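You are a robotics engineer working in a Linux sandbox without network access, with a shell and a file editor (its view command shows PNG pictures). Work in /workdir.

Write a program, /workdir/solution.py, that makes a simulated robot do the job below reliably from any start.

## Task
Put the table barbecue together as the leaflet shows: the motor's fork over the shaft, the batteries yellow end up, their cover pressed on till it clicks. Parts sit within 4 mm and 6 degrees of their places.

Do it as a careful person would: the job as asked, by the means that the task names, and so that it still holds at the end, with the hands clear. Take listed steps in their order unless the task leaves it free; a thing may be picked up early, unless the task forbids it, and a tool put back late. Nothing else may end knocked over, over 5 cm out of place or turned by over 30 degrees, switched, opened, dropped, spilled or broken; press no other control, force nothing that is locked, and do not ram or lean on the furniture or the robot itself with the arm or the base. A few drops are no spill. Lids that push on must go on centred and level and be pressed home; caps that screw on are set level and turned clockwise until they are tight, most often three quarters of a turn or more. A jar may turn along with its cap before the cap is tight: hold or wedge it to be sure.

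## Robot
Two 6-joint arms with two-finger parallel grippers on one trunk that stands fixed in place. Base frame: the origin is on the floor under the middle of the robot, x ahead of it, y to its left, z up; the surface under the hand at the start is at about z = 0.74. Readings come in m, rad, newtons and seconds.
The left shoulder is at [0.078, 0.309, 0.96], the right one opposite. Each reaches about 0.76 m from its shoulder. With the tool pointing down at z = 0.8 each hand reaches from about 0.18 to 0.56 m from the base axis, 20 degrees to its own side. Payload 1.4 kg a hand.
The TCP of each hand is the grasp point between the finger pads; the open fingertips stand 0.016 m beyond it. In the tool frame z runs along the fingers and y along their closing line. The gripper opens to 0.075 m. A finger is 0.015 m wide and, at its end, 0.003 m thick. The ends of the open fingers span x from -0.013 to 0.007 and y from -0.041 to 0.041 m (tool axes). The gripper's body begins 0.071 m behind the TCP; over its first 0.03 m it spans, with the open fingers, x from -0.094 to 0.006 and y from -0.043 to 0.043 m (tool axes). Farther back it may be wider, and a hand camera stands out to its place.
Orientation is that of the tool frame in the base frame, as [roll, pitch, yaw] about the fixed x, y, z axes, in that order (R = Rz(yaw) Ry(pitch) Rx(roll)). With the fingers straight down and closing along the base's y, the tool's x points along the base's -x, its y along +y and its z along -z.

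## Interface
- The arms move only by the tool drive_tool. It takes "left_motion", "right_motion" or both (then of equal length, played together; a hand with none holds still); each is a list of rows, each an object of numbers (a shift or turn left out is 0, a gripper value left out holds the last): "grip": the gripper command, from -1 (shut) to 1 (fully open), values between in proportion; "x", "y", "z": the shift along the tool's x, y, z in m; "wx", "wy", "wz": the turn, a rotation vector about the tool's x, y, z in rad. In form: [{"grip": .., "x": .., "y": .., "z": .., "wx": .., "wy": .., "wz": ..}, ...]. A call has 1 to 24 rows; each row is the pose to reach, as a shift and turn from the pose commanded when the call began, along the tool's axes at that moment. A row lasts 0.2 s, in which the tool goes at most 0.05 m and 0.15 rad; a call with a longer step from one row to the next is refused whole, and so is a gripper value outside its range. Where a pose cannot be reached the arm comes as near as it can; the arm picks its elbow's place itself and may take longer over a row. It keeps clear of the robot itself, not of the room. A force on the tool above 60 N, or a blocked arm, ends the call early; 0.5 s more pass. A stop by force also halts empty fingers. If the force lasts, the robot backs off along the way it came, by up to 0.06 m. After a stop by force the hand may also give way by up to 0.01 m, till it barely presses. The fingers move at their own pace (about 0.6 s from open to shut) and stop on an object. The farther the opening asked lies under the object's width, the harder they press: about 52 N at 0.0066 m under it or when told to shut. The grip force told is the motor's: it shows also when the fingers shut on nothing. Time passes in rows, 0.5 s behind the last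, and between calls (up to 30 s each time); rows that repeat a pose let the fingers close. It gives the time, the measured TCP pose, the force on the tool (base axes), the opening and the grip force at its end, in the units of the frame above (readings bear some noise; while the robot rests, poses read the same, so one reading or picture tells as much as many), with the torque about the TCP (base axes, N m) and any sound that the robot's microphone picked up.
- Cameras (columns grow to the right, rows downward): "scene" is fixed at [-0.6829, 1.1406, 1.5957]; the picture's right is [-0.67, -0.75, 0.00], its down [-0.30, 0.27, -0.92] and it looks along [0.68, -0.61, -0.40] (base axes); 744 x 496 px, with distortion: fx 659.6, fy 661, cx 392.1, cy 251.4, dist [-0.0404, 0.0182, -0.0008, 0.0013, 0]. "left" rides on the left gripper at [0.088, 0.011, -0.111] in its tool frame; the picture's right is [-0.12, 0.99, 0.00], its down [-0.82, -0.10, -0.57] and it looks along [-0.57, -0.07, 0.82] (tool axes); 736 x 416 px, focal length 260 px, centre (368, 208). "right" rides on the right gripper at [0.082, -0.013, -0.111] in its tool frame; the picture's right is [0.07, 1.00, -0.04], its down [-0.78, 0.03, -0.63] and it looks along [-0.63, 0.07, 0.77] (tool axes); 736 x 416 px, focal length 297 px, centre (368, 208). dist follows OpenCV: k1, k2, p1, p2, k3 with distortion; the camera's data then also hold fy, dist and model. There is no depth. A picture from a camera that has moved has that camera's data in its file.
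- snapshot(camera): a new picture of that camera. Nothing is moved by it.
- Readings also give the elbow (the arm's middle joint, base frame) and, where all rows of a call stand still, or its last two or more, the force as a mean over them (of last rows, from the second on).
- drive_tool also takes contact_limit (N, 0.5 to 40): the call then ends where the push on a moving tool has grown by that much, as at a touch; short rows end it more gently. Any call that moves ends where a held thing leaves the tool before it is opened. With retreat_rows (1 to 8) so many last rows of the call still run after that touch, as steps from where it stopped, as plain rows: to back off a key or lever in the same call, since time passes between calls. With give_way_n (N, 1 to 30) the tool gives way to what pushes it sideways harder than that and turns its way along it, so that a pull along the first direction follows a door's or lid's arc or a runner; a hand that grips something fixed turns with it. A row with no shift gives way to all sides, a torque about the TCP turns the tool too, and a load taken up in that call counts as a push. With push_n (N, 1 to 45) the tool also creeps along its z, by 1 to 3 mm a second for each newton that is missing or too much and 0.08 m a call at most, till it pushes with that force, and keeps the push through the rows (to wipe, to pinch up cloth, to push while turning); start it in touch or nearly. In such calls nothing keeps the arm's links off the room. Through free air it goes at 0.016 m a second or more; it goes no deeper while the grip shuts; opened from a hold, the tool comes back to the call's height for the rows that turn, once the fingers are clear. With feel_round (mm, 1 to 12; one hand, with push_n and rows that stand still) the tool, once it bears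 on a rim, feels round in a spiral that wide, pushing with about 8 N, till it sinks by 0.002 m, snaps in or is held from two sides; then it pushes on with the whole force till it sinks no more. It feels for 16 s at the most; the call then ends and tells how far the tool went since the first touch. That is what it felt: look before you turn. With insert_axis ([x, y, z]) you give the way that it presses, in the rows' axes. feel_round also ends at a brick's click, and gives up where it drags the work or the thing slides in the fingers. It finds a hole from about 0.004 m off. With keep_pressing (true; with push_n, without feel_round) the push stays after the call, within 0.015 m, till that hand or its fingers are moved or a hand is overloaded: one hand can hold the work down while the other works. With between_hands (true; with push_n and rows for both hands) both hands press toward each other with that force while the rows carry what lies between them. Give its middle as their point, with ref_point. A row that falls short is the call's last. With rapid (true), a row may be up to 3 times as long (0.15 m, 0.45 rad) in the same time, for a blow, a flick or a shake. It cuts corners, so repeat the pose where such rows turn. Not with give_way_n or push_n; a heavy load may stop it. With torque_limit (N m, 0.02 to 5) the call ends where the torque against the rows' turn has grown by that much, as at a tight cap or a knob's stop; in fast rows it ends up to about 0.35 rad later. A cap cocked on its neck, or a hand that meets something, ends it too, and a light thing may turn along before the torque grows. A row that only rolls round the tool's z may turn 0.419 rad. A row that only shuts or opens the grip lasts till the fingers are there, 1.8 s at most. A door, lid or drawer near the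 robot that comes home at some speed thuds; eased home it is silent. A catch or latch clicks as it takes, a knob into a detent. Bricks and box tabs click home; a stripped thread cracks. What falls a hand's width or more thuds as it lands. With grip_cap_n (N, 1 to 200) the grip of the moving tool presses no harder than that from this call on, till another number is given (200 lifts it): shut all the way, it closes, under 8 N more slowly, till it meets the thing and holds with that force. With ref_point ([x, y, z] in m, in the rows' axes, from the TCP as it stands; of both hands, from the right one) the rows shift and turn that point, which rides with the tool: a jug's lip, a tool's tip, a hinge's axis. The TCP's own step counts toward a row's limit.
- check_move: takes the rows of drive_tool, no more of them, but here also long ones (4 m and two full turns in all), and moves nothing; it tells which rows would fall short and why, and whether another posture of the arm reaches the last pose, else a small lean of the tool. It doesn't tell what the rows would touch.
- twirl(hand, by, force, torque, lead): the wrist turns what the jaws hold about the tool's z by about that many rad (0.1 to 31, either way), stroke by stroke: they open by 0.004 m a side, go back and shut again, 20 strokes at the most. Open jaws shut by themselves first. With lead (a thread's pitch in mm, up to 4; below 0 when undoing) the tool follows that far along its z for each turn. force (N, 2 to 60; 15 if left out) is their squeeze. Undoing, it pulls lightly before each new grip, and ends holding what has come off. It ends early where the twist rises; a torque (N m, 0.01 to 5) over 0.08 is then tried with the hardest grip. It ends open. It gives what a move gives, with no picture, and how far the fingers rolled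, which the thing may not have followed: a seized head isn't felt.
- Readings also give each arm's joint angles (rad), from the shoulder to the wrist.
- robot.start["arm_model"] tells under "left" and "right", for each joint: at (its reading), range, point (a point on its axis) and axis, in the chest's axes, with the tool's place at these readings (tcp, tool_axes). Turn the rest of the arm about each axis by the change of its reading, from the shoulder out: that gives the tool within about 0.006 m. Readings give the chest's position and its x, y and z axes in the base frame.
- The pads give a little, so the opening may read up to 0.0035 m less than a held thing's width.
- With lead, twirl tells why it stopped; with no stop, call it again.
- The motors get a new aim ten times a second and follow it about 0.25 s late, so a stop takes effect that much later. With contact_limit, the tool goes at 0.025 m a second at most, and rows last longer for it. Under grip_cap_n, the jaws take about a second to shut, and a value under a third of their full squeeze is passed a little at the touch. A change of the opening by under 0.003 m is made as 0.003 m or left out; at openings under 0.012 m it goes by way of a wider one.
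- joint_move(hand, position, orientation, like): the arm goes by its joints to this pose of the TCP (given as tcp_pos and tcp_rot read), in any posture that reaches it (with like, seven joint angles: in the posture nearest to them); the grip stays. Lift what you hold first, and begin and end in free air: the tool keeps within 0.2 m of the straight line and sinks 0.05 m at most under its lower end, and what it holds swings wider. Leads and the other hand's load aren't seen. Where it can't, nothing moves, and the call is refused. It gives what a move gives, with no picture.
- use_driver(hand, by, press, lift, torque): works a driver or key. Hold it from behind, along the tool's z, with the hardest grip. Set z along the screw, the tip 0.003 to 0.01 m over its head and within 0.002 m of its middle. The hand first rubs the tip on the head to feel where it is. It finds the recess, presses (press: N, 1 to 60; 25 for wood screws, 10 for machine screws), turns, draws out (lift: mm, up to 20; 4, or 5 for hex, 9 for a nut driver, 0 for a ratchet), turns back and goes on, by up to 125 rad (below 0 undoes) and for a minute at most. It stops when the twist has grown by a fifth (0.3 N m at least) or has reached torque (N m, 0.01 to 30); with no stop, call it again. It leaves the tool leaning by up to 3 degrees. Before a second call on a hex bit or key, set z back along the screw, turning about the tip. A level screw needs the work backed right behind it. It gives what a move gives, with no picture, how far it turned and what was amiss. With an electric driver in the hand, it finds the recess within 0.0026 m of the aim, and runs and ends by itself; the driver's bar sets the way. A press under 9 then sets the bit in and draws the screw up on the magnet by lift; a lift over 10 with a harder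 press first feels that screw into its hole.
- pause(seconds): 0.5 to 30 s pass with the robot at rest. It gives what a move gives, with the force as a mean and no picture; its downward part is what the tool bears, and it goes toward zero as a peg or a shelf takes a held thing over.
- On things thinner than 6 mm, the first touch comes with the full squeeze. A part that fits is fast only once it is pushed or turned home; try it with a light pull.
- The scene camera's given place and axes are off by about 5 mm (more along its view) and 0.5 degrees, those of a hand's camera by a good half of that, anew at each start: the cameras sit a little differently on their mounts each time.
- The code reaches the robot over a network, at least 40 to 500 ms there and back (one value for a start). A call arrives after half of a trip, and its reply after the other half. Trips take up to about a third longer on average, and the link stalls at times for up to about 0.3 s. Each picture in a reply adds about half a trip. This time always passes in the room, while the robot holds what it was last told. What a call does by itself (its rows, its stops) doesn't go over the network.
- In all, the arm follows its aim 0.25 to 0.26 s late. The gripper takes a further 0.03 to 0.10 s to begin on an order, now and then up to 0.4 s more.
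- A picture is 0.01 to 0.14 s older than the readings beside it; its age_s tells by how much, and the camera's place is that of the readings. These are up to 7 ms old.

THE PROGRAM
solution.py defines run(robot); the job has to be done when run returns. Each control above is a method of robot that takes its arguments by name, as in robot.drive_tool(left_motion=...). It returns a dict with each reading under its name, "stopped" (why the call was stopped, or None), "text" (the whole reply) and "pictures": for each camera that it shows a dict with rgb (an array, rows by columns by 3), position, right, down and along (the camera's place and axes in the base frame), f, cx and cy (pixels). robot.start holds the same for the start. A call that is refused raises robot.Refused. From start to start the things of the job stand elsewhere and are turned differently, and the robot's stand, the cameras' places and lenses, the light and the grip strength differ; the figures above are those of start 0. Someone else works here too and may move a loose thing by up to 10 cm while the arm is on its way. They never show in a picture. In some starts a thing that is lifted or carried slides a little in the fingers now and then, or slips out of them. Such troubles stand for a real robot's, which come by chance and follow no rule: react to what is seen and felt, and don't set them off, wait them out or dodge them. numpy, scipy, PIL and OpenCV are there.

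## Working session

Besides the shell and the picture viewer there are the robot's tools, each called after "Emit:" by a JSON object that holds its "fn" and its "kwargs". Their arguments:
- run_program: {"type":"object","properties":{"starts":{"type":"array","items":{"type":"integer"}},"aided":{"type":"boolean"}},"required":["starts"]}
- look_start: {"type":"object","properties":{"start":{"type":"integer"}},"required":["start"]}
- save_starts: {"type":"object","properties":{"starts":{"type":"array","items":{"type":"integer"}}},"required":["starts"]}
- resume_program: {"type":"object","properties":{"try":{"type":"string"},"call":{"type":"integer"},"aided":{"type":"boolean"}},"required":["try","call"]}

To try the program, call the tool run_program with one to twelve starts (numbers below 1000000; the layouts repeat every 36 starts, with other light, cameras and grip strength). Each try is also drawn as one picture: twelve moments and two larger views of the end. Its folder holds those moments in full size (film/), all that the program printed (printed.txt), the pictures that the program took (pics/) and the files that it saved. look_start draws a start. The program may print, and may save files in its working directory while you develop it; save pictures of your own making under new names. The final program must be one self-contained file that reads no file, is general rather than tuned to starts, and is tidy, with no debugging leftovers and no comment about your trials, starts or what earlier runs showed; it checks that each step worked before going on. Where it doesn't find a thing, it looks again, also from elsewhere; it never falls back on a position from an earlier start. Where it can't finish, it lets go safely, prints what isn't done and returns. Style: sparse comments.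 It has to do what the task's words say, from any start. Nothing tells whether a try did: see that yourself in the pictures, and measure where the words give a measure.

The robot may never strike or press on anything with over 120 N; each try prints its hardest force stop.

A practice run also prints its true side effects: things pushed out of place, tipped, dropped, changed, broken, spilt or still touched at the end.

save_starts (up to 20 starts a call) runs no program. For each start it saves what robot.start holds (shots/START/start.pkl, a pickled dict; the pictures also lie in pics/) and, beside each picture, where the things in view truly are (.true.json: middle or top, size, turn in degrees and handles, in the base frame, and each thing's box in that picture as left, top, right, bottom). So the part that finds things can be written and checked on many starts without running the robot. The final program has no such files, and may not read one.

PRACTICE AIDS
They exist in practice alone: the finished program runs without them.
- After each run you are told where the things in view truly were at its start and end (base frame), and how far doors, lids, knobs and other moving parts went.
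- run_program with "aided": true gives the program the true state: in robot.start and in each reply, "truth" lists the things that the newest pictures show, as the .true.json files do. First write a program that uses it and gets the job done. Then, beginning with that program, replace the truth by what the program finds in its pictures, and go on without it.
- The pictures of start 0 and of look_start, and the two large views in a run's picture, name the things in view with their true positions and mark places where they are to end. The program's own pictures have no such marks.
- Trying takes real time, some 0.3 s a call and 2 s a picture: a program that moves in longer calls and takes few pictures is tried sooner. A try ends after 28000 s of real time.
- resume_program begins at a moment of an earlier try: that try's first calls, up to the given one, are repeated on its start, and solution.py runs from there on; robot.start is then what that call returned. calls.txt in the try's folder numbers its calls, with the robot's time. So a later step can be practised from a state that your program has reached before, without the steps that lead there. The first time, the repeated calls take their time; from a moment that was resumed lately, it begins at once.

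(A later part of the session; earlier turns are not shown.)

```bash
cd /workdir && ls && wc -l src/*.py dev/*.py && cat src/a_geom.py src/b_parts.py
```

```text
dev
pics
runs
shots
solution.py
src
start0
view
   243 src/a_geom.py
   215 src/b_parts.py
   251 src/c_view.py
   343 src/d_arm.py
   298 src/e_room.py
   232 src/f_find.py
   272 src/g_plan.py
   422 src/i_job.py
    97 dev/ba.py
    36 dev/ba0.py
    24 dev/ba2.py
    24 dev/ba3.py
     9 dev/build.py
    14 dev/crop.py
    29 dev/e1.py
    50 dev/e2.py
    19 dev/e3.py
     8 dev/ed.py
    15 dev/endoff.py
    33 dev/fitg.py
    40 dev/ft.py
    91 dev/hook.py
    33 dev/kin.py
    24 dev/lay.py
    18 dev/leaf.py
    15 dev/lv.py
    63 dev/mock.py
    12 dev/mont.py
    95 dev/pm.py
     5 dev/r0.py
    40 dev/r1.py
    21 dev/r2.py
    60 dev/refine.py
    14 dev/rel.py
    19 dev/replay.py
    38 dev/sf.py
    18 dev/stiff.py
    29 dev/t1.py
    12 dev/t2.py
     9 dev/tr.py
     8 dev/truth.py
     4 dev/v.py
    23 dev/vz.py
   103 dev/xlib.py
  3428 total
"""Puts the table barbecue together.

Every part is found by fitting the edges of a solid model to the pictures. The hands are
steered by where their own cameras see the part and its seat.
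"""
from copy import copy
from functools import cache, partial
from itertools import product

import cv2
import numpy as np
from numpy.linalg import inv, norm
from scipy.linalg import block_diag
from scipy.sparse import csr_matrix
from scipy.sparse.csgraph import dijkstra
from scipy.spatial import ConvexHull
from scipy.spatial.transform import Rotation

MM = 0.001
DEG = np.pi / 180
UP = np.array([0.0, 0.0, 1.0])
HANDS = ("left", "right")


class Trouble(Exception):
    """A step has not worked."""


class Lost(Trouble):
    """A thing is not where it was thought to be."""

    def __init__(self, thing):
        super().__init__(f"the {thing.kind.name} is not where it should be")
        self.thing = thing


# ---------------------------------------------------------------- geometry

def pose(rotation=np.eye(3), position=(0, 0, 0)):
    count = np.broadcast_shapes(np.shape(rotation)[:-2], np.shape(position)[:-1])
    m = np.zeros(count + (4, 4))
    m[..., :3, :3], m[..., :3, 3], m[..., 3, 3] = rotation, position, 1
    return m


def shift(x=0.0, y=0.0, z=0.0):
    return pose(position=np.stack(np.broadcast_arrays(x, y, z), -1))


def about(axis, angle):
    i, j = (axis + 1) % 3, (axis + 2) % 3
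    m = np.zeros(np.shape(angle) + (3, 3))
    m[..., axis, axis] = 1
    m[..., i, i] = m[..., j, j] = np.cos(angle)
    m[..., j, i] = np.sin(angle)
    m[..., i, j] = -m[..., j, i]
    return m


rx, ry, rz = (partial(about, axis) for axis in range(3))


def turn(vector):
    matrix = Rotation.from_rotvec(np.reshape(vector, (-1, 3))).as_matrix()
    return matrix.reshape(np.shape(vector) + (3,))


def turn_of(rotation):
    return Rotation.from_matrix(rotation.reshape(-1, 3, 3)).as_rotvec().reshape(rotation.shape[:-1])


def unit(v):
    return v / np.maximum(norm(v, axis=-1, keepdims=True), 1e-12)


def wrap(angle, period=2 * np.pi):
    return (angle + period / 2) % period - period / 2


def yaw_of(m):
    return np.arctan2(m[..., 1, 0], m[..., 0, 0])


def apply(m, points):
    """The points moved by a pose, or by each of many poses."""
    origin = m[:3, 3] if m.ndim == 2 else m[..., None, :3, 3]
    return np.asarray(points) @ m[..., :3, :3].mT + origin


def nudged(m, twist):
    """The pose shifted by twist[:3] and turned about its own origin by twist[3:]."""
    return pose(turn(twist[..., 3:]) @ m[..., :3, :3], m[..., :3, 3] + twist[..., :3])


def twist_between(a, b):
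    return np.concatenate([b[..., :3, 3] - a[..., :3, 3],
                           turn_of(b[..., :3, :3] @ a[..., :3, :3].mT)], -1)


def lever(arm):
    """Maps a twist about one point to the twist about a point that lies `arm` from it."""
    m = np.eye(6)
    m[:3, 3:] = np.cross(arm, np.eye(3))
    return m


def both(rotation):
    return np.kron(np.eye(2), rotation)


def sigmas(x, y, z, roll, pitch, yaw):
    return np.array([x * MM, y * MM, z * MM, roll * DEG, pitch * DEG, yaw * DEG])


def combinations(*values):
    return [grid.ravel() for grid in np.meshgrid(*values, indexing="ij")]


# ---------------------------------------------------------------- solid models

class Solid:
    """A convex solid between two rings of corners. Edges are rows of x, y, z and a radius."""

    def __init__(self, low, high, edges=None):
        low, high = np.asarray(low, float), np.asarray(high, float)
        self.corners = np.r_[low, high]
        if edges is None:
            edges = np.r_[ring_edges(low), ring_edges(high), with_radius(np.stack([low, high], 1))]
        self.edges = edges


def with_radius(pairs):
    return np.concatenate([pairs, np.zeros((len(pairs), 2, 1))], 2)


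def ring_edges(ring):
    return with_radius(np.stack([ring, np.roll(ring, 1, 0)], 1))


def circle(centre, axis, radius):
    a = unit(np.cross(axis, np.eye(3)[np.argmin(np.abs(axis))]))
    b = np.cross(unit(np.asarray(axis, float)), a)
    t = np.arange(24)[:, None] * np.pi / 12
    return np.asarray(centre) + radius / np.cos(np.pi / 24) * (np.cos(t) * a + np.sin(t) * b)


def prism(outline, axis, low, high):
    outline = np.asarray(outline, float)
    return Solid(np.insert(outline, axis, low, 1), np.insert(outline, axis, high, 1))


def box(x0, x1, y0, y1, z0, z1):
    return prism([(x0, y0), (x1, y0), (x1, y1), (x0, y1)], 2, z0, z1)


def walls(x0, x1, y0, y1, z0, z1, t):
    return [box(x0, x1, y0, y0 + t, z0, z1), box(x0, x1, y1 - t, y1, z0, z1),
            box(x0, x0 + t, y0 + t, y1 - t, z0, z1), box(x1 - t, x1, y0 + t, y1 - t, z0, z1)]


def rod(a, b, ra, rb=None, rims=(True, True)):
    a, b = np.asarray(a, float), np.asarray(b, float)
    rb = ra if rb is None else rb
    rings = circle(a, b - a, ra), circle(b, b - a, rb)
    edges = [np.array([[[*a, side * ra], [*b, side * rb]] for side in (1, -1)])]
    edges += [ring_edges(ring) for ring, sharp in zip(rings, rims) if sharp]
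    return Solid(*rings, np.concatenate(edges))


class Shape:
    """A union of convex solids, given in millimetres, with points along its edges."""

    def __init__(self, solids, marks=(), step=2.5):
        faces = [np.unique(ConvexHull(s.corners).equations.round(3), axis=0) for s in solids]
        self.first = np.cumsum([0] + [len(f) for f in faces[:-1]])
        self.faces = (np.concatenate(faces) * [1, 1, 1, MM]).astype(np.float32)
        self.hulls = [s.corners * MM for s in solids]
        self.corners = np.concatenate(self.hulls)
        self.low, self.high = self.corners.min(0), self.corners.max(0)
        self.middle = (self.low + self.high) / 2
        self.extent = norm(self.corners - self.middle, axis=1).max()

        edges = np.concatenate([s.edges for s in solids] + list(marks)) * MM
        along = edges[:, 1] - edges[:, 0]
        length = norm(along[:, :3], axis=1)
        count = np.maximum(1, np.round(length / (step * MM))).astype(int)
        index = np.repeat(np.arange(len(edges)), count)
        share = np.concatenate([(np.arange(n) + 0.5) / n for n in count])
        samples = edges[index, 0] + share[:, None] * along[index]
        tangent = unit(along[index, :3])

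        a = unit(np.cross(tangent, [0.53, 0.64, 0.55]))
        b = np.cross(tangent, a)
        filled = sum(self.depth(samples[:, :3] + 0.4 * MM * (np.cos(t) * a + np.sin(t) * b)) > 0
                     for t in np.arange(16) * np.pi / 8)
        marked = index >= len(edges) - sum(len(m) for m in marks)
        keep = marked | (samples[:, 3] != 0) | (filled < 8)
        self.source = index[keep], share[keep]  # build: drop
        self.points, self.radius = samples[keep, :3], samples[keep, 3]
        self.tangent, self.length = tangent[keep], (length / count)[index][keep]
        probes = np.r_[self.corners, self.points]
        self.probes = probes[np.unique(np.floor(probes / 0.012), axis=0, return_index=True)[1]]

    def joined(self, pieces):
        """This shape as it looks with other shapes on it, each at a pose in its axes."""
        whole = copy(self)
        for shape, at in pieces:
            whole.first = np.r_[whole.first, len(whole.faces) + shape.first]
            whole.faces = np.r_[whole.faces, np.float32(shape.faces @ inv(at))]
            whole.points = np.r_[whole.points, apply(at, shape.points)]
            whole.tangent = np.r_[whole.tangent, shape.tangent @ at[:3, :3].T]
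            whole.radius = np.r_[whole.radius, shape.radius]
            whole.length = np.r_[whole.length, shape.length]
        return whole

    def heights(self, points):
        return self.faces[:, :3] @ points.T.astype(np.float32) + self.faces[:, 3:]

    def depth(self, points):
        """How far each point lies inside the shape; outside, about minus its distance."""
        return -np.maximum.reduceat(self.heights(points), self.first).min(0)

    def distance(self, points, within):
        """About how far each point is from the shape; only roughly where that is over `within`."""
        far = norm(points - points.clip(self.low, self.high), axis=-1)
        near = far < within
        if near.any():
            far[near] = np.maximum(-self.depth(points[near]), np.where(far[near] > 0, far[near], -1))
        return far

    def hides(self, eye, points, margin=-0.2 * MM):
        start = self.heights(eye[None]) - np.float32(margin)
        rate = self.heights(points) - np.float32(margin) - start
        rate[np.abs(rate) < 1e-9] = 1e-9
        at = -start / rate
        enter = np.maximum.reduceat(np.where(rate < 0, at, 0), self.first)
        leave = np.minimum.reduceat(np.where(rate > 0, at, 1), self.first)
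        return (np.maximum(enter, 0) < np.minimum(leave, 1)).any(0)

    def outline(self, eye):
        """Edge points as seen from the eye; those of round solids lie on the silhouette."""
        side = unit(np.cross(self.tangent, self.points - eye))
        return self.points + self.radius[:, None] * side
from a_geom import *  # build: drop


# ---------------------------------------------------------------- the kit, at its nominal size

SIDES = (1, -1)
NOTCHES, SLOTS = np.outer((38.5, 46), np.arange(6) - 2.5)
TROUGH_FLOOR = np.transpose(combinations(np.arange(-100, 101, 25), np.arange(-50, 51, 25), 45)) * MM


def trough_solids():
    solids = walls(-120.6, 120.6, -72.3, 72.3, 45.4, 109.2, 2.8)
    solids += [box(-117.8, 117.8, -69.5, 69.5, 45.4, 47.7)]
    for sx in SIDES:
        for sy in SIDES:
            solids += [box(sx * 72.4, sx * 101.4, sy * 77.4, sy * 80.3, 79.5, 109.2),
                       box(sx * 72.4, sx * 75.4, sy * 72.3, sy * 77.4, 79.5, 109.2),
                       box(sx * 98.4, sx * 101.4, sy * 72.3, sy * 77.4, 79.5, 109.2),
                       rod((sx * 112.7, sy * 52.7, 45.4), (sx * 112.7, sy * 82.6, 2), 3.7,
                           rims=(0, 0)),
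                       box(sx * 105.9, sx * 119.5, sy * 72.9, sy * 86.6, 0, 1)]
        ends = sx * 120.6, sx * 126.5
        pin = sx * 123.4, 113.8
        solids += [rod((sx * 112.7, -78.6, 3), (sx * 112.7, 78.6, 3), 3, rims=(0, 0)),
                   box(*ends, 48.3, 121.3, 88.2, 106.9),
                   prism([(85.1, 106.9), (92.6, 106.9), (92.6, 114.2), (90, 119), (85.1, 119)],
                         0, *ends),
                   prism([(121.3, 106.9), (100.6, 106.9), (100.6, 114.2), (103.2, 119),
                          (121.3, 119)], 0, *ends),
                   rod((*pin, 119), (*pin, 158), 2.9, rims=(0, 0)),
                   rod((*pin, 148), (*pin, 150), 7.6),
                   rod((*pin, 158), (*pin, 165), 2.9, 1.2, rims=(0, 1))]
    solids += walls(139.1, 181.4, 60.9, 132, 67.9, 84.2, 2.95)
    return solids + [box(142, 178.5, 63.8, 129.1, 67.9, 71.3), box(120.6, 139.1, 59, 70, 61.6, 71.3)]


def grate_solids():
    """Most of the bars have no edges, lest they be taken for their neighbours."""
    bars = [box(x - 2.6, x + 2.6, -65.5, 65.5, 6.5, 9.8) for x in np.linspace(-111, 111, 14)]
    for bar in bars[1:4] + bars[5:9] + bars[10:-1]:
        bar.edges = bar.edges[:0]
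    return ([box(-16.5, 16.5, -3.7, 3.7, 9.8, 39.8), box(-20.7, 20.7, -5.5, 5.5, 39.8, 54.4)]
            + [box(-113.5, 113.5, s * 53.1, s * 58.7, 0, 6.5) for s in SIDES] + bars)


def rest_solids():
    def flank(x, side):
        return [(x + side * 3.4, 20), (x + side * 3.4, 29), (x + side * 8.2, 36.9)]

    teeth = [flank(a, 1) + flank(b, -1)[::-1] for a, b in zip(NOTCHES, NOTCHES[1:])]
    teeth += [flank(s * NOTCHES[-1], s) + [(s * 120.3, 36.9), (s * 120.3, 20)] for s in SIDES]
    return ([box(-120.3, 120.3, -1.7, 1.7, 0, 20)] + [prism(t, 1, -1.7, 1.7) for t in teeth]
            + [box(s * 76, s * 97.4, -1.7, 1.7, -27.2, 0) for s in SIDES])


def rest_rack_solids():
    return ([box(-105.7, 105.7, -43.4, 43.4, 0, 5.7), box(-105.7, 105.7, -18.6, 18.6, 5.7, 21.8)]
            + [box(-105.7, 105.7, s * 23.9, s * 43.4, 5.7, 21.8) for s in SIDES])


def turned(*sections):
    """Round sections along x, each as its two ends, their radii and which rims are sharp."""
    return [rod((a, 0, 0), (b, 0, 0), ra, rb, rims) for a, b, ra, rb, *rims in sections]


def shaft_solids():
    return turned((-137.7, -117, 2.5, 2.5, 1, 0), (-117, 117, 6.1, 6.1, 1, 1),
                  (117, 137.7, 2.5, 2.5, 0, 1))


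def cradle_solids():
    solids = [box(-96.3, 96.3, -17.3, 17.3, 0, 4.6)]
    for s in SIDES:
        solids += [box(s * 74.2, s * 89.4, -17.3, 17.3, 4.6, 14.1)]
        solids += [box(s * 74.2, s * 89.4, t * 7.7, t * 17.3, 14.1, 21.9) for t in SIDES]
    return solids


def motor_solids():
    return ([box(-17.2, 17.2, -31.5, 31.5, 0.6, 65), box(-27.8, -17.2, -8.6, 8.6, 44.5, 46.7)]
            + [box(-27.8, -17.2, s * 4.6, s * 8.6, 33, 44.5) for s in SIDES],
            rims(13, (0, 15.2, 65.1), (0, -15.2, 65.1)))


def battery_solids():
    return ([rod((0, 0, 0.2), (0, 0, 45.6), 12.3, rims=(1, 0)),
             rod((0, 0, 45.6), (0, 0, 46.5), 12.3, 11.4, rims=(0, 1))], rims(12.3, (0, 0, 32.3)))


def cover_solids():
    mouth = box(-17.8, 17.8, -32.2, 32.2, 0.1, 1).corners[:4]
    return [box(-20.6, 20.6, -35, 35, 0.2, 28.7)], [ring_edges(mouth)]


def spit_solids():
    return turned((-135.7, -120, 6.6, 8.7, 1, 0), (-120, -85, 8.7, 9.6, 0, 0),
                  (-85, -55.8, 9.6, 7, 0, 1), (-55.8, -41.7, 6.7, 6.7, 0, 1),
                  (-41.7, 119, 2.2, 2.2, 0, 0), (119, 131.8, 4.3, 4.3, 1, 0),
                  (131.8, 135.7, 12.8, 12.8, 1, 1))


def spit_rack_solids():
    blocks = list(zip([-143.9, *(SLOTS + 4)], [*(SLOTS - 4), 143.9]))
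    return ([box(s * 57.5, s * 72.8, -143.9, 143.9, 0, 21.2) for s in SIDES]
            + [box(s * 57.5, s * 72.8, *block, 21.2, 26.3) for s in SIDES for block in blocks]
            + [box(-57.5, 57.5, s * 129.7, s * 143.9, 0, 8.9) for s in SIDES])


def guard_solids():
    return ([box(-133.7, 133.7, -20.1, 20.1, 0, 2.5), rod((0, 0, 2.5), (0, 0, 11.5), 5.2, rims=(1, 0)),
             rod((0, 0, 11.5), (0, 0, 24.7), 9.4)], rims(3.8, (123.3, 0, 2.5), (-123.3, 0, 2.5)))


def leaflet_solids():
    return [prism([(0, 0), (148, 268), (150, 0)], 1, -210, 210)]


def rims(radius, *centres):
    return [ring_edges(circle(centre, UP, radius)) for centre in centres]


DOWN = np.diag([-1.0, 1.0, -1.0])
ALONG, ACROSS, AROUND = (0, 180), (90, -90), range(0, 360, 15)
PITCHES = (-30, -15, 0, 10, 20, 30, 40, 47, 52, 56, 60)
FLAT, ALL_ROUND = range(46, 68, 2), range(-180, 180, 18)


def holds(point, headings, width, cost=0.0, pitches=PITCHES, lean=0):
    return [(*point, heading, pitch, width, cost, lean) for heading in headings for pitch in pitches]


def tip_holds(back, height, headings, width, cost):
    """Holds that fall short of a part's middle, for parts at the very end of the arm's reach."""
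    return [row for heading in headings
            for row in holds(rz(heading * DEG) @ (-back, 0, height), [heading], width, cost, FLAT)]


class Holds:
    """Ways to grip a kind of part: the pads' middle, the tool's axes, the width and a cost."""

    def __init__(self, families):
        rows = np.reshape(sum(families, []), (-1, 8))
        heading, pitch, width, cost, lean = rows[:, 3:].T
        self.points, self.widths = rows[:, :3] * MM, width * MM
        self.axes = rx(lean * DEG) @ rz(heading * DEG) @ ry(-pitch * DEG) @ DOWN
        self.costs = cost + ((pitch / 40) ** 2 - pitch.clip(None, 0) / 40).clip(None, 2.5)
        self.usual = (heading % 45 == 0) & (pitch % 10 == 0) & (cost < 1.1)
        self.rows = rows  # dev


class Kind:
    """A kind of thing. `yaws` are the turns that leave it the same, `twins` those that nearly do,
    and `lies` those that it can rest in. `lift` and `entry` tell how deep it sits in its rack and
    in its seat, `slack` how loosely, and `play` how far the jaws open past it. It counts as seen
    when the share `plain` of its edges is found."""

    def __init__(self, name, shape, yaws=ALONG, twins=(), lies=(np.eye(3),), holds=(), lift=10,
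                 entry=0, slack=(1, 1), play=14, plain=0.4):
        self.name, self.shape, self.holds, self.plain = name, shape, Holds(holds), plain
        self.turns = pose(rz(np.array(yaws) * DEG))
        middle = shift(z=shape.middle[2])
        self.twins = [middle @ pose(twin) @ inv(middle) for twin in twins]
        self.lies = [pose(lie, -(shape.corners @ lie[2]).min() * UP) for lie in lies]
        self.lift, self.entry, self.play = lift * MM, entry * MM, play * MM
        self.slack = np.multiply(slack, MM)


QUARTER = np.pi / 2
TROUGH = Kind("trough", Shape(trough_solids()), (0,), play=9, plain=0.35, holds=(
    [holds((x, s * 70.9, 93), ALONG, 2.5, abs(x) / 150) for s in SIDES for x in (-45, 0, 45)]
    + [holds((t * 87, s * 74.9, 95), ALONG, 10.8, 0.7) for s in SIDES for t in SIDES]
    + [holds((s * 119.2, y, 93), ACROSS, 2.5, 0.4) for s in SIDES for y in (-30, 15)]))
GRATE = Kind("grate", Shape(grate_solids()), entry=62, slack=(4, 4), plain=0.33,
             holds=[holds((0, 0, 46), ALONG, 11.6), holds((0, 0, 46), ACROSS, 42.4, 0.6)]
             + [holds((0, 0, 48), ACROSS, 42.4, 1, (-22, -8))])
REST = Kind("spit rest", Shape(rest_solids()), lies=[rx(QUARTER)], lift=22, entry=27, play=8,
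            holds=[holds((x, 0, 19), ALONG, 3.3, abs(x) / 60) for x in (-38.5, 0, 38.5)])
SHAFT = Kind("worm shaft", Shape(shaft_solids()), lift=14, entry=11, slack=(3, 1.4), play=9,
             plain=0.28, holds=[holds((x, 0, 2), ALONG, 13.4, abs(x) / 35 + 0.4 * (lean == 0), lean=lean)
                                for x in (-40, 0, 40) for lean in (0, -8)])
MOTOR = Kind("motor", Shape(*motor_solids(), 1.5), (0,), [rz(np.pi), rx(np.pi), ry(np.pi)],
             [rx(k * QUARTER) for k in range(4)] + [ry(QUARTER), ry(-77 * DEG)], entry=12.5,
             holds=[holds((0, 0, 50), ALONG, 63.4), holds((0, 0, 58), ACROSS, 34.6, 0.4)])
BATTERY = Kind("battery", Shape(*battery_solids(), 1.5), AROUND, [ry(np.pi)],
               [ry(k * QUARTER) for k in range(3)], entry=30,
               holds=[holds((0, 0, 40), AROUND, 25), tip_holds(4, 44, (0, 5, 10), 25, 2),
                      tip_holds(7, 46, (0, 5, 10), 25, 4)])
COVER = Kind("battery cover", Shape(*cover_solids(), 1.5), ALONG, [rx(np.pi)],
             [np.eye(3), rx(QUARTER), ry(QUARTER)], entry=28,
             holds=[holds((0, 0, 17), ACROSS, 41.6), holds((0, 0, 21), ALONG, 70.5, 3),
                    tip_holds(14, 21, ACROSS, 41.6, 1.5), tip_holds(26, 22, ACROSS, 41.6, 2.5),
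                    tip_holds(14, 22, ALONG, 70.5, 4.5)])
SPIT = Kind("spit", Shape(spit_solids()), (0,), lift=14, entry=17, slack=(3, 1.2), play=6,
            holds=[holds((x, 0, 0), ALONG, 3.8, x / 100) for x in (0, 35)]
            + [holds((-80, 0, 0), ALONG, 18, 1)])
GUARD = Kind("cog guard", Shape(*guard_solids()), entry=16,
             holds=[holds((0, 0, 17), AROUND, 19.2), tip_holds(4, 21, AROUND, 19.2, 2)])
REST_RACK = Kind("rack of the rests", Shape(rest_rack_solids()))
CRADLE = Kind("cradle of the shaft", Shape(cradle_solids()))
SPIT_RACK = Kind("rack of the spits", Shape(spit_rack_solids()), (0,))
LEAFLET = Kind("leaflet", Shape(leaflet_solids(), step=6), (0,))

# What each rack holds, where, and how loosely.
STOCK = {REST_RACK: [(REST, (0, s * 21.2, 31.8), sigmas(2, 1.5, 0.5, 3, 0.2, 0.4)) for s in SIDES],
         CRADLE: [(SHAFT, (0, 0, 21.9), sigmas(2, 0.8, 0.5, 0, 0.2, 0.4))],
         SPIT_RACK: [(SPIT, (-37.9, y, 23.5), sigmas(2, 1.2, 0.7, 0, 0.3, 0.6)) for y in SLOTS]}

# The leaflet's steps, with each part's seat in the trough's axes: its place and its turn.
STEPS = ([(GRATE, (0, 0, 47.7), 0)]
         + [(REST, (0, s * 74.85, 110.5), 0) for s in SIDES]
         + [(SHAFT, (0, 96.6, 110.6), 0), (MOTOR, (160.25, 96.45, 72.1), 0)]
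         + [(BATTERY, (160.25, 96.45 + s * 15.2, 106.3), 0) for s in SIDES]
         + [(COVER, (160.25, 96.45, 131), 0)]
         + [(SPIT, (x, -37.9, 133.6), 90) for x in NOTCHES[::-1]]
         + [(GUARD, (0, 113.8, 150), 0)])
```

```bash
cd /workdir && cat src/c_view.py
```

```text
from a_geom import *  # build: drop


# ---------------------------------------------------------------- pictures

BINS = 12


class View:
    """One picture with its edge points, and for each direction the nearest one to each pixel."""

    def __init__(self, picture, camera):
        rgb = np.ascontiguousarray(picture["rgb"])
        self.f = float(picture["f"])
        self.centre = np.array([picture["cx"], picture["cy"]]) - 0.5
        if picture.get("dist") is not None:
            ideal = np.array([[self.f, 0, self.centre[0]], [0, self.f, self.centre[1]], [0, 0, 1]])
            lens = ideal.copy()
            lens[1, 1] = picture.get("fy", self.f)
            maps = cv2.initUndistortRectifyMap(lens, np.asarray(picture["dist"], float), None,
                                               ideal, rgb.shape[1::-1], cv2.CV_32FC1)
            rgb = cv2.remap(rgb, *maps, cv2.INTER_CUBIC, borderMode=cv2.BORDER_REPLICATE)
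        self.rgb, self.camera = rgb, camera
        self.height, self.width = rgb.shape[:2]
        self.clear = np.zeros(rgb.shape[:2], np.uint8)
        self.clear[3:-3, 3:-3] = 1
        lab = cv2.cvtColor(rgb.astype(np.float32) / 255, cv2.COLOR_RGB2Lab)
        self.lab = cv2.GaussianBlur(lab, (0, 0), 0.6)
        self.nearest = self.hints = None

    def find_edges(self):
        gx = cv2.Sobel(self.lab, cv2.CV_32F, 1, 0, scale=1 / 8)
        gy = cv2.Sobel(self.lab, cv2.CV_32F, 0, 1, scale=1 / 8)
        tensor = np.dstack([(gx * gx).sum(2), (gx * gy).sum(2), (gy * gy).sum(2)])
        xx, xy, yy = tensor.transpose(2, 0, 1)
        size = np.sqrt((xx + yy + np.hypot(xx - yy, 2 * xy)) / 2)
        xx, xy, yy = cv2.GaussianBlur(tensor, (0, 0), 1.0).transpose(2, 0, 1)
        floor = max(0.9, 1.7 * np.median(size))
        row, col = np.nonzero((size > floor) & (self.clear > 0))
        xx, xy, yy, here = xx[row, col], xy[row, col], yy[row, col], size[row, col]
        angle = np.arctan2(2 * xy, xx - yy) / 2
        across = np.c_[np.cos(angle), np.sin(angle)]
        pixel = np.c_[col, row]
        ahead, behind = between(size, pixel + across), between(size, pixel - across)
        straight = np.hypot(xx - yy, 2 * xy) / (xx + yy)
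        peak = (here > ahead) & (here >= behind) & (straight > 0.45)
        offset = (ahead - behind)[peak] / (2 * (2 * here - ahead - behind)[peak])
        self.edge = np.r_[[[-1e4, -1e4]], pixel[peak] + offset[:, None] * across[peak]]
        self.strength = np.r_[0, here[peak] ** 2 / (here[peak] ** 2 + (1.4 * floor) ** 2)]
        row, col, angle = row[peak], col[peak], angle[peak]
        self.nearest = np.zeros((BINS, self.height, self.width), np.int32)
        for k in range(BINS):
            index = np.nonzero(np.abs(wrap(angle - k * np.pi / BINS, np.pi)) < 19 * DEG)[0]
            if len(index):
                empty = np.ones((self.height, self.width), np.uint8)
                empty[row[index], col[index]] = 0
                labels = cv2.distanceTransformWithLabels(empty, cv2.DIST_L2, 3,
                                                         labelType=cv2.DIST_LABEL_PIXEL)[1]
                self.nearest[k] = np.r_[0, index + 1][labels]

    def find_hints(self):
        """For each direction, at half size: how much nearer an edge is than is usual thereabouts."""
        if self.nearest is None:
            self.find_edges()
        pixels = np.dstack(np.meshgrid(np.arange(0, self.width, 2), np.arange(0, self.height, 2)))
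        hints = []
        for found in self.nearest[:, ::2, ::2]:
            near = self.strength[found] * np.exp(-((self.edge[found] - pixels) ** 2).sum(2) / 18)
            hints.append(near - cv2.GaussianBlur(near, (0, 0), 8))
        self.hints = np.float32(hints)

    @property
    def eye(self):
        return self.camera[:3, 3]

    def project(self, points):
        p = (points - self.eye) @ self.camera[:3, :3]
        return self.f * p[..., :2] / np.maximum(p[..., 2:], 1e-3) + self.centre, p[..., 2]

    def ray(self, pixels):
        p = (np.asarray(pixels, float) - self.centre) / self.f
        return np.insert(p, 2, 1, -1) @ self.camera[:3, :3].T

    def on_level(self, pixels, z):
        ray = self.ray(pixels)
        return self.eye + ray * (z - self.eye[2]) / np.minimum(ray[..., 2:], -1e-3)

    def index(self, pixels):
        whole = np.clip(np.rint(pixels), 0, [self.width - 1, self.height - 1]).astype(int)
        return whole[..., 1], whole[..., 0]

    def shows(self, points):
        pixels, depth = self.project(points)
        return (self.clear[self.index(pixels)] > 0) & (depth > 0.02)

    def blank(self, corners, margin=0):
        """Leaves out the part of the picture that a convex body covers."""
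        depth = self.project(corners)[1] - 0.015
        i, j = np.nonzero((depth > 0)[:, None] & (depth <= 0))
        cuts = corners[i] + (corners[j] - corners[i]) * (depth[i] / (depth[i] - depth[j]))[:, None]
        pixels = self.project(np.r_[corners[depth > 0], cuts])[0]
        if len(pixels):
            hull = cv2.convexHull(np.rint(pixels).astype(np.int32))
            cv2.fillConvexPoly(self.clear, hull, 0)
            if margin:
                cv2.polylines(self.clear, [hull], True, 0, 2 * margin)

    def blank_balls(self, centres, radii):
        for pixel, depth, radius in zip(*self.project(centres), radii):
            if depth > radius:
                cv2.circle(self.clear, np.rint(pixel).astype(int), int(self.f * radius / depth), 0, -1)


def between(image, pixels):
    low = np.floor(pixels).astype(int)
    (x, y), (u, v) = low.T, (pixels - low).T
    return ((image[y, x] * (1 - u) + image[y, x + 1] * u) * (1 - v)
            + (image[y + 1, x] * (1 - u) + image[y + 1, x + 1] * u) * v)


def thinned(index, most):
    step = max(1.0, len(index) / most)
    return index[np.arange(0, len(index) - 0.5, step).astype(int)], step


def visible_edges(view, shape, at, scale, others=(), most=500):
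    """Indices and places of the shape's edge points that nothing hides."""
    eye = apply(inv(at), view.eye) / scale
    points = shape.outline(eye)
    index, sparse = thinned(np.nonzero(view.shows(apply(at, points * scale)))[0], 4 * most)
    index = index[~shape.hides(eye, points[index])]
    for other, other_at in others:
        into = inv(other_at)
        start, ends = apply(into, view.eye), apply(into @ at, points[index] * scale)
        near = norm(np.cross(unit(ends - start), other.middle - start), axis=1) < other.extent
        if near.any():
            near[near] = other.hides(start, ends[near], 0.4 * MM)
            index = index[~near]
    index, sparser = thinned(index, most)
    return index, points[index] * scale, shape.length[index] * scale * sparse * sparser


def match(view, poses, points, tangents, lengths, width):
    """For many poses at once: the edge points' misses in pixels, slopes, weights and lengths."""
    if view.nearest is None:
        view.find_edges()
    seen = inv(view.camera) @ poses
    axes = seen[:, :3, :3].transpose(0, 2, 1)
    arm, tangent = points @ axes, tangents @ axes
    p = arm + seen[:, None, :3, 3]
    depth = np.maximum(p[..., 2:], 0.01)
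    flat = p[..., :2] / depth
    along = tangent[..., :2] - flat * tangent[..., 2:]
    stretch = np.hypot(along[..., 0], along[..., 1]) + 1e-9
    nx, ny = -along[..., 1] / stretch, along[..., 0] / stretch
    pixels = view.f * flat + view.centre
    direction = np.rint(np.arctan2(ny, nx) * BINS / np.pi).astype(int) % BINS
    found = view.nearest[(direction, *view.index(pixels))]
    gap = view.edge[found] - pixels
    miss = gap[..., 0] * nx + gap[..., 1] * ny
    aside = gap[..., 0] * ny - gap[..., 1] * nx
    weight = view.strength[found] * np.exp(-0.5 * ((miss / width) ** 2 + (aside / (width + 1)) ** 2))
    zoom = view.f / depth[..., 0]
    push = np.stack([nx, ny, -nx * flat[..., 0] - ny * flat[..., 1]], -1) * zoom[..., None]
    slope = np.concatenate([push, np.cross(arm, push)], -1) @ both(view.camera[:3, :3]).T
    return miss, slope, weight, lengths * stretch * zoom


class Fit:
    """A fitted pose, how well the picture fixes it, and the share of its edges that were found."""

    def __init__(self, at, information=np.zeros((6, 6)), pull=np.zeros(6), score=0.0, length=0.0):
        self.at, self.information, self.pull = at, information, pull
        self.score, self.length, self.evidence = score, length, (score - 0.25) * length

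    def over(self, score):
        return bool(self.length > 50 and self.score > score)


PER_PIXEL = 0.15
SCATTER = np.random.default_rng(0).normal(size=(600, 6)).clip(-2.2, 2.2)
SCATTER[0] = 0


def fit_shape(view, shape, guess, spread, scale, others=(), tries=60):
    """Fits the shape's edges from many starts around a guess whose covariance is `spread`."""
    prior = inv(spread + np.eye(6) * 1e-10)
    twists = SCATTER[:tries] @ np.linalg.cholesky(spread + np.eye(6) * 1e-10).T
    stages = [(130, (5, 4, 3, 2, 1.5)), (300, (1.5, 1.2, 1)), (700, (1, 0.8, 0.7, 0.7))]
    at = guess
    for (most, widths), keep in zip(stages, (max(4, tries // 8), 1, 1)):
        index, points, lengths = visible_edges(view, shape, at, scale, others, most)
        if len(index) < 8:
            return Fit(guess)
        for width in widths:
            poses = nudged(guess, twists)
            miss, slope, weight, length = match(view, poses, points, shape.tangent[index],
                                                lengths, width)
            weighted = (slope * (weight * length * PER_PIXEL / max(1, width) ** 2)[..., None])
            information = weighted.transpose(0, 2, 1) @ slope
            pull = (weighted * miss[..., None]).sum(1)
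            score = (weight * length).sum(1) / length.sum(1)
            merit = (score * np.clip(np.median(length.sum(1)) / 12, 12, 60)
                     - 0.25 * ((twists @ prior) * twists).sum(1))
            twists = twists + np.linalg.solve(information + prior,
                                              (pull - twists @ prior)[..., None])[..., 0]
        order = np.argsort(-merit)[:keep]
        best = order[0]
        twists, at = twists[order], poses[best]
    return Fit(at, information[best], pull[best], score[best], length[best].sum())


ASPECTS = unit(np.array([p for p in product(range(-2, 3), repeat=3) if 2 in np.abs(p)]))


@cache
def sketch(shape, aspect):
    """A few edge points and their directions, spread evenly over the shape as seen from one side."""
    eye = shape.middle + 0.45 * ASPECTS[aspect]
    points = shape.outline(eye)
    lengths = shape.length * norm(np.cross(shape.tangent, ASPECTS[aspect]), axis=1)
    along = np.cumsum(lengths * ~shape.hides(eye, points))
    index = np.searchsorted(along, along[-1] * (np.arange(48) + 0.5) / 48)
    return np.float32(points[index].T), np.float32(shape.tangent[index].T)


def sweep(view, unexplained, shape, poses, scale):
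    """For a great many poses: how much speaks for each, and the share of it that is in sight."""
    if view.hints is None:
        view.find_hints()
    middles = apply(poses, shape.middle[None] * scale)[:, 0]
    pixels, depth = view.project(middles)
    inside = np.nonzero((depth > 0.1) & (np.abs(pixels - view.centre) < view.centre + 20).all(1))[0]
    seen = np.float32(inv(view.camera) @ poses[inside])[:, :3]
    aspects = (((view.eye - middles[inside])[:, None] @ poses[inside, :3, :3])[:, 0] @ ASPECTS.T).argmax(1)
    result = np.zeros((2, len(poses)))
    for aspect in np.unique(aspects):
        points, tangents = sketch(shape, aspect)
        group = np.nonzero(aspects == aspect)[0]
        for some in np.array_split(group, len(group) // 2000 + 1):
            axes = seen[some, :, :3].reshape(-1, 3)
            p = (axes @ (points * np.float32(scale))).reshape(len(some), 3, -1) + seen[some, :, 3:]
            t = (axes @ tangents).reshape(p.shape)
            flat = p[:, :2] / np.maximum(p[:, 2:], 0.01)
            along = t[:, :2] - flat * t[:, 2:]
            direction = np.rint(np.arctan2(along[:, 0], -along[:, 1]) * (BINS / np.pi)).astype(int)
            row, col = view.index(view.f * flat.mT + np.float32(view.centre))
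            counts = unexplained[row, col]
            hints = view.hints[direction % BINS, row // 2, col // 2]
            result[:, inside[some]] = (hints * counts).mean(1), counts.mean(1)
    return result
```

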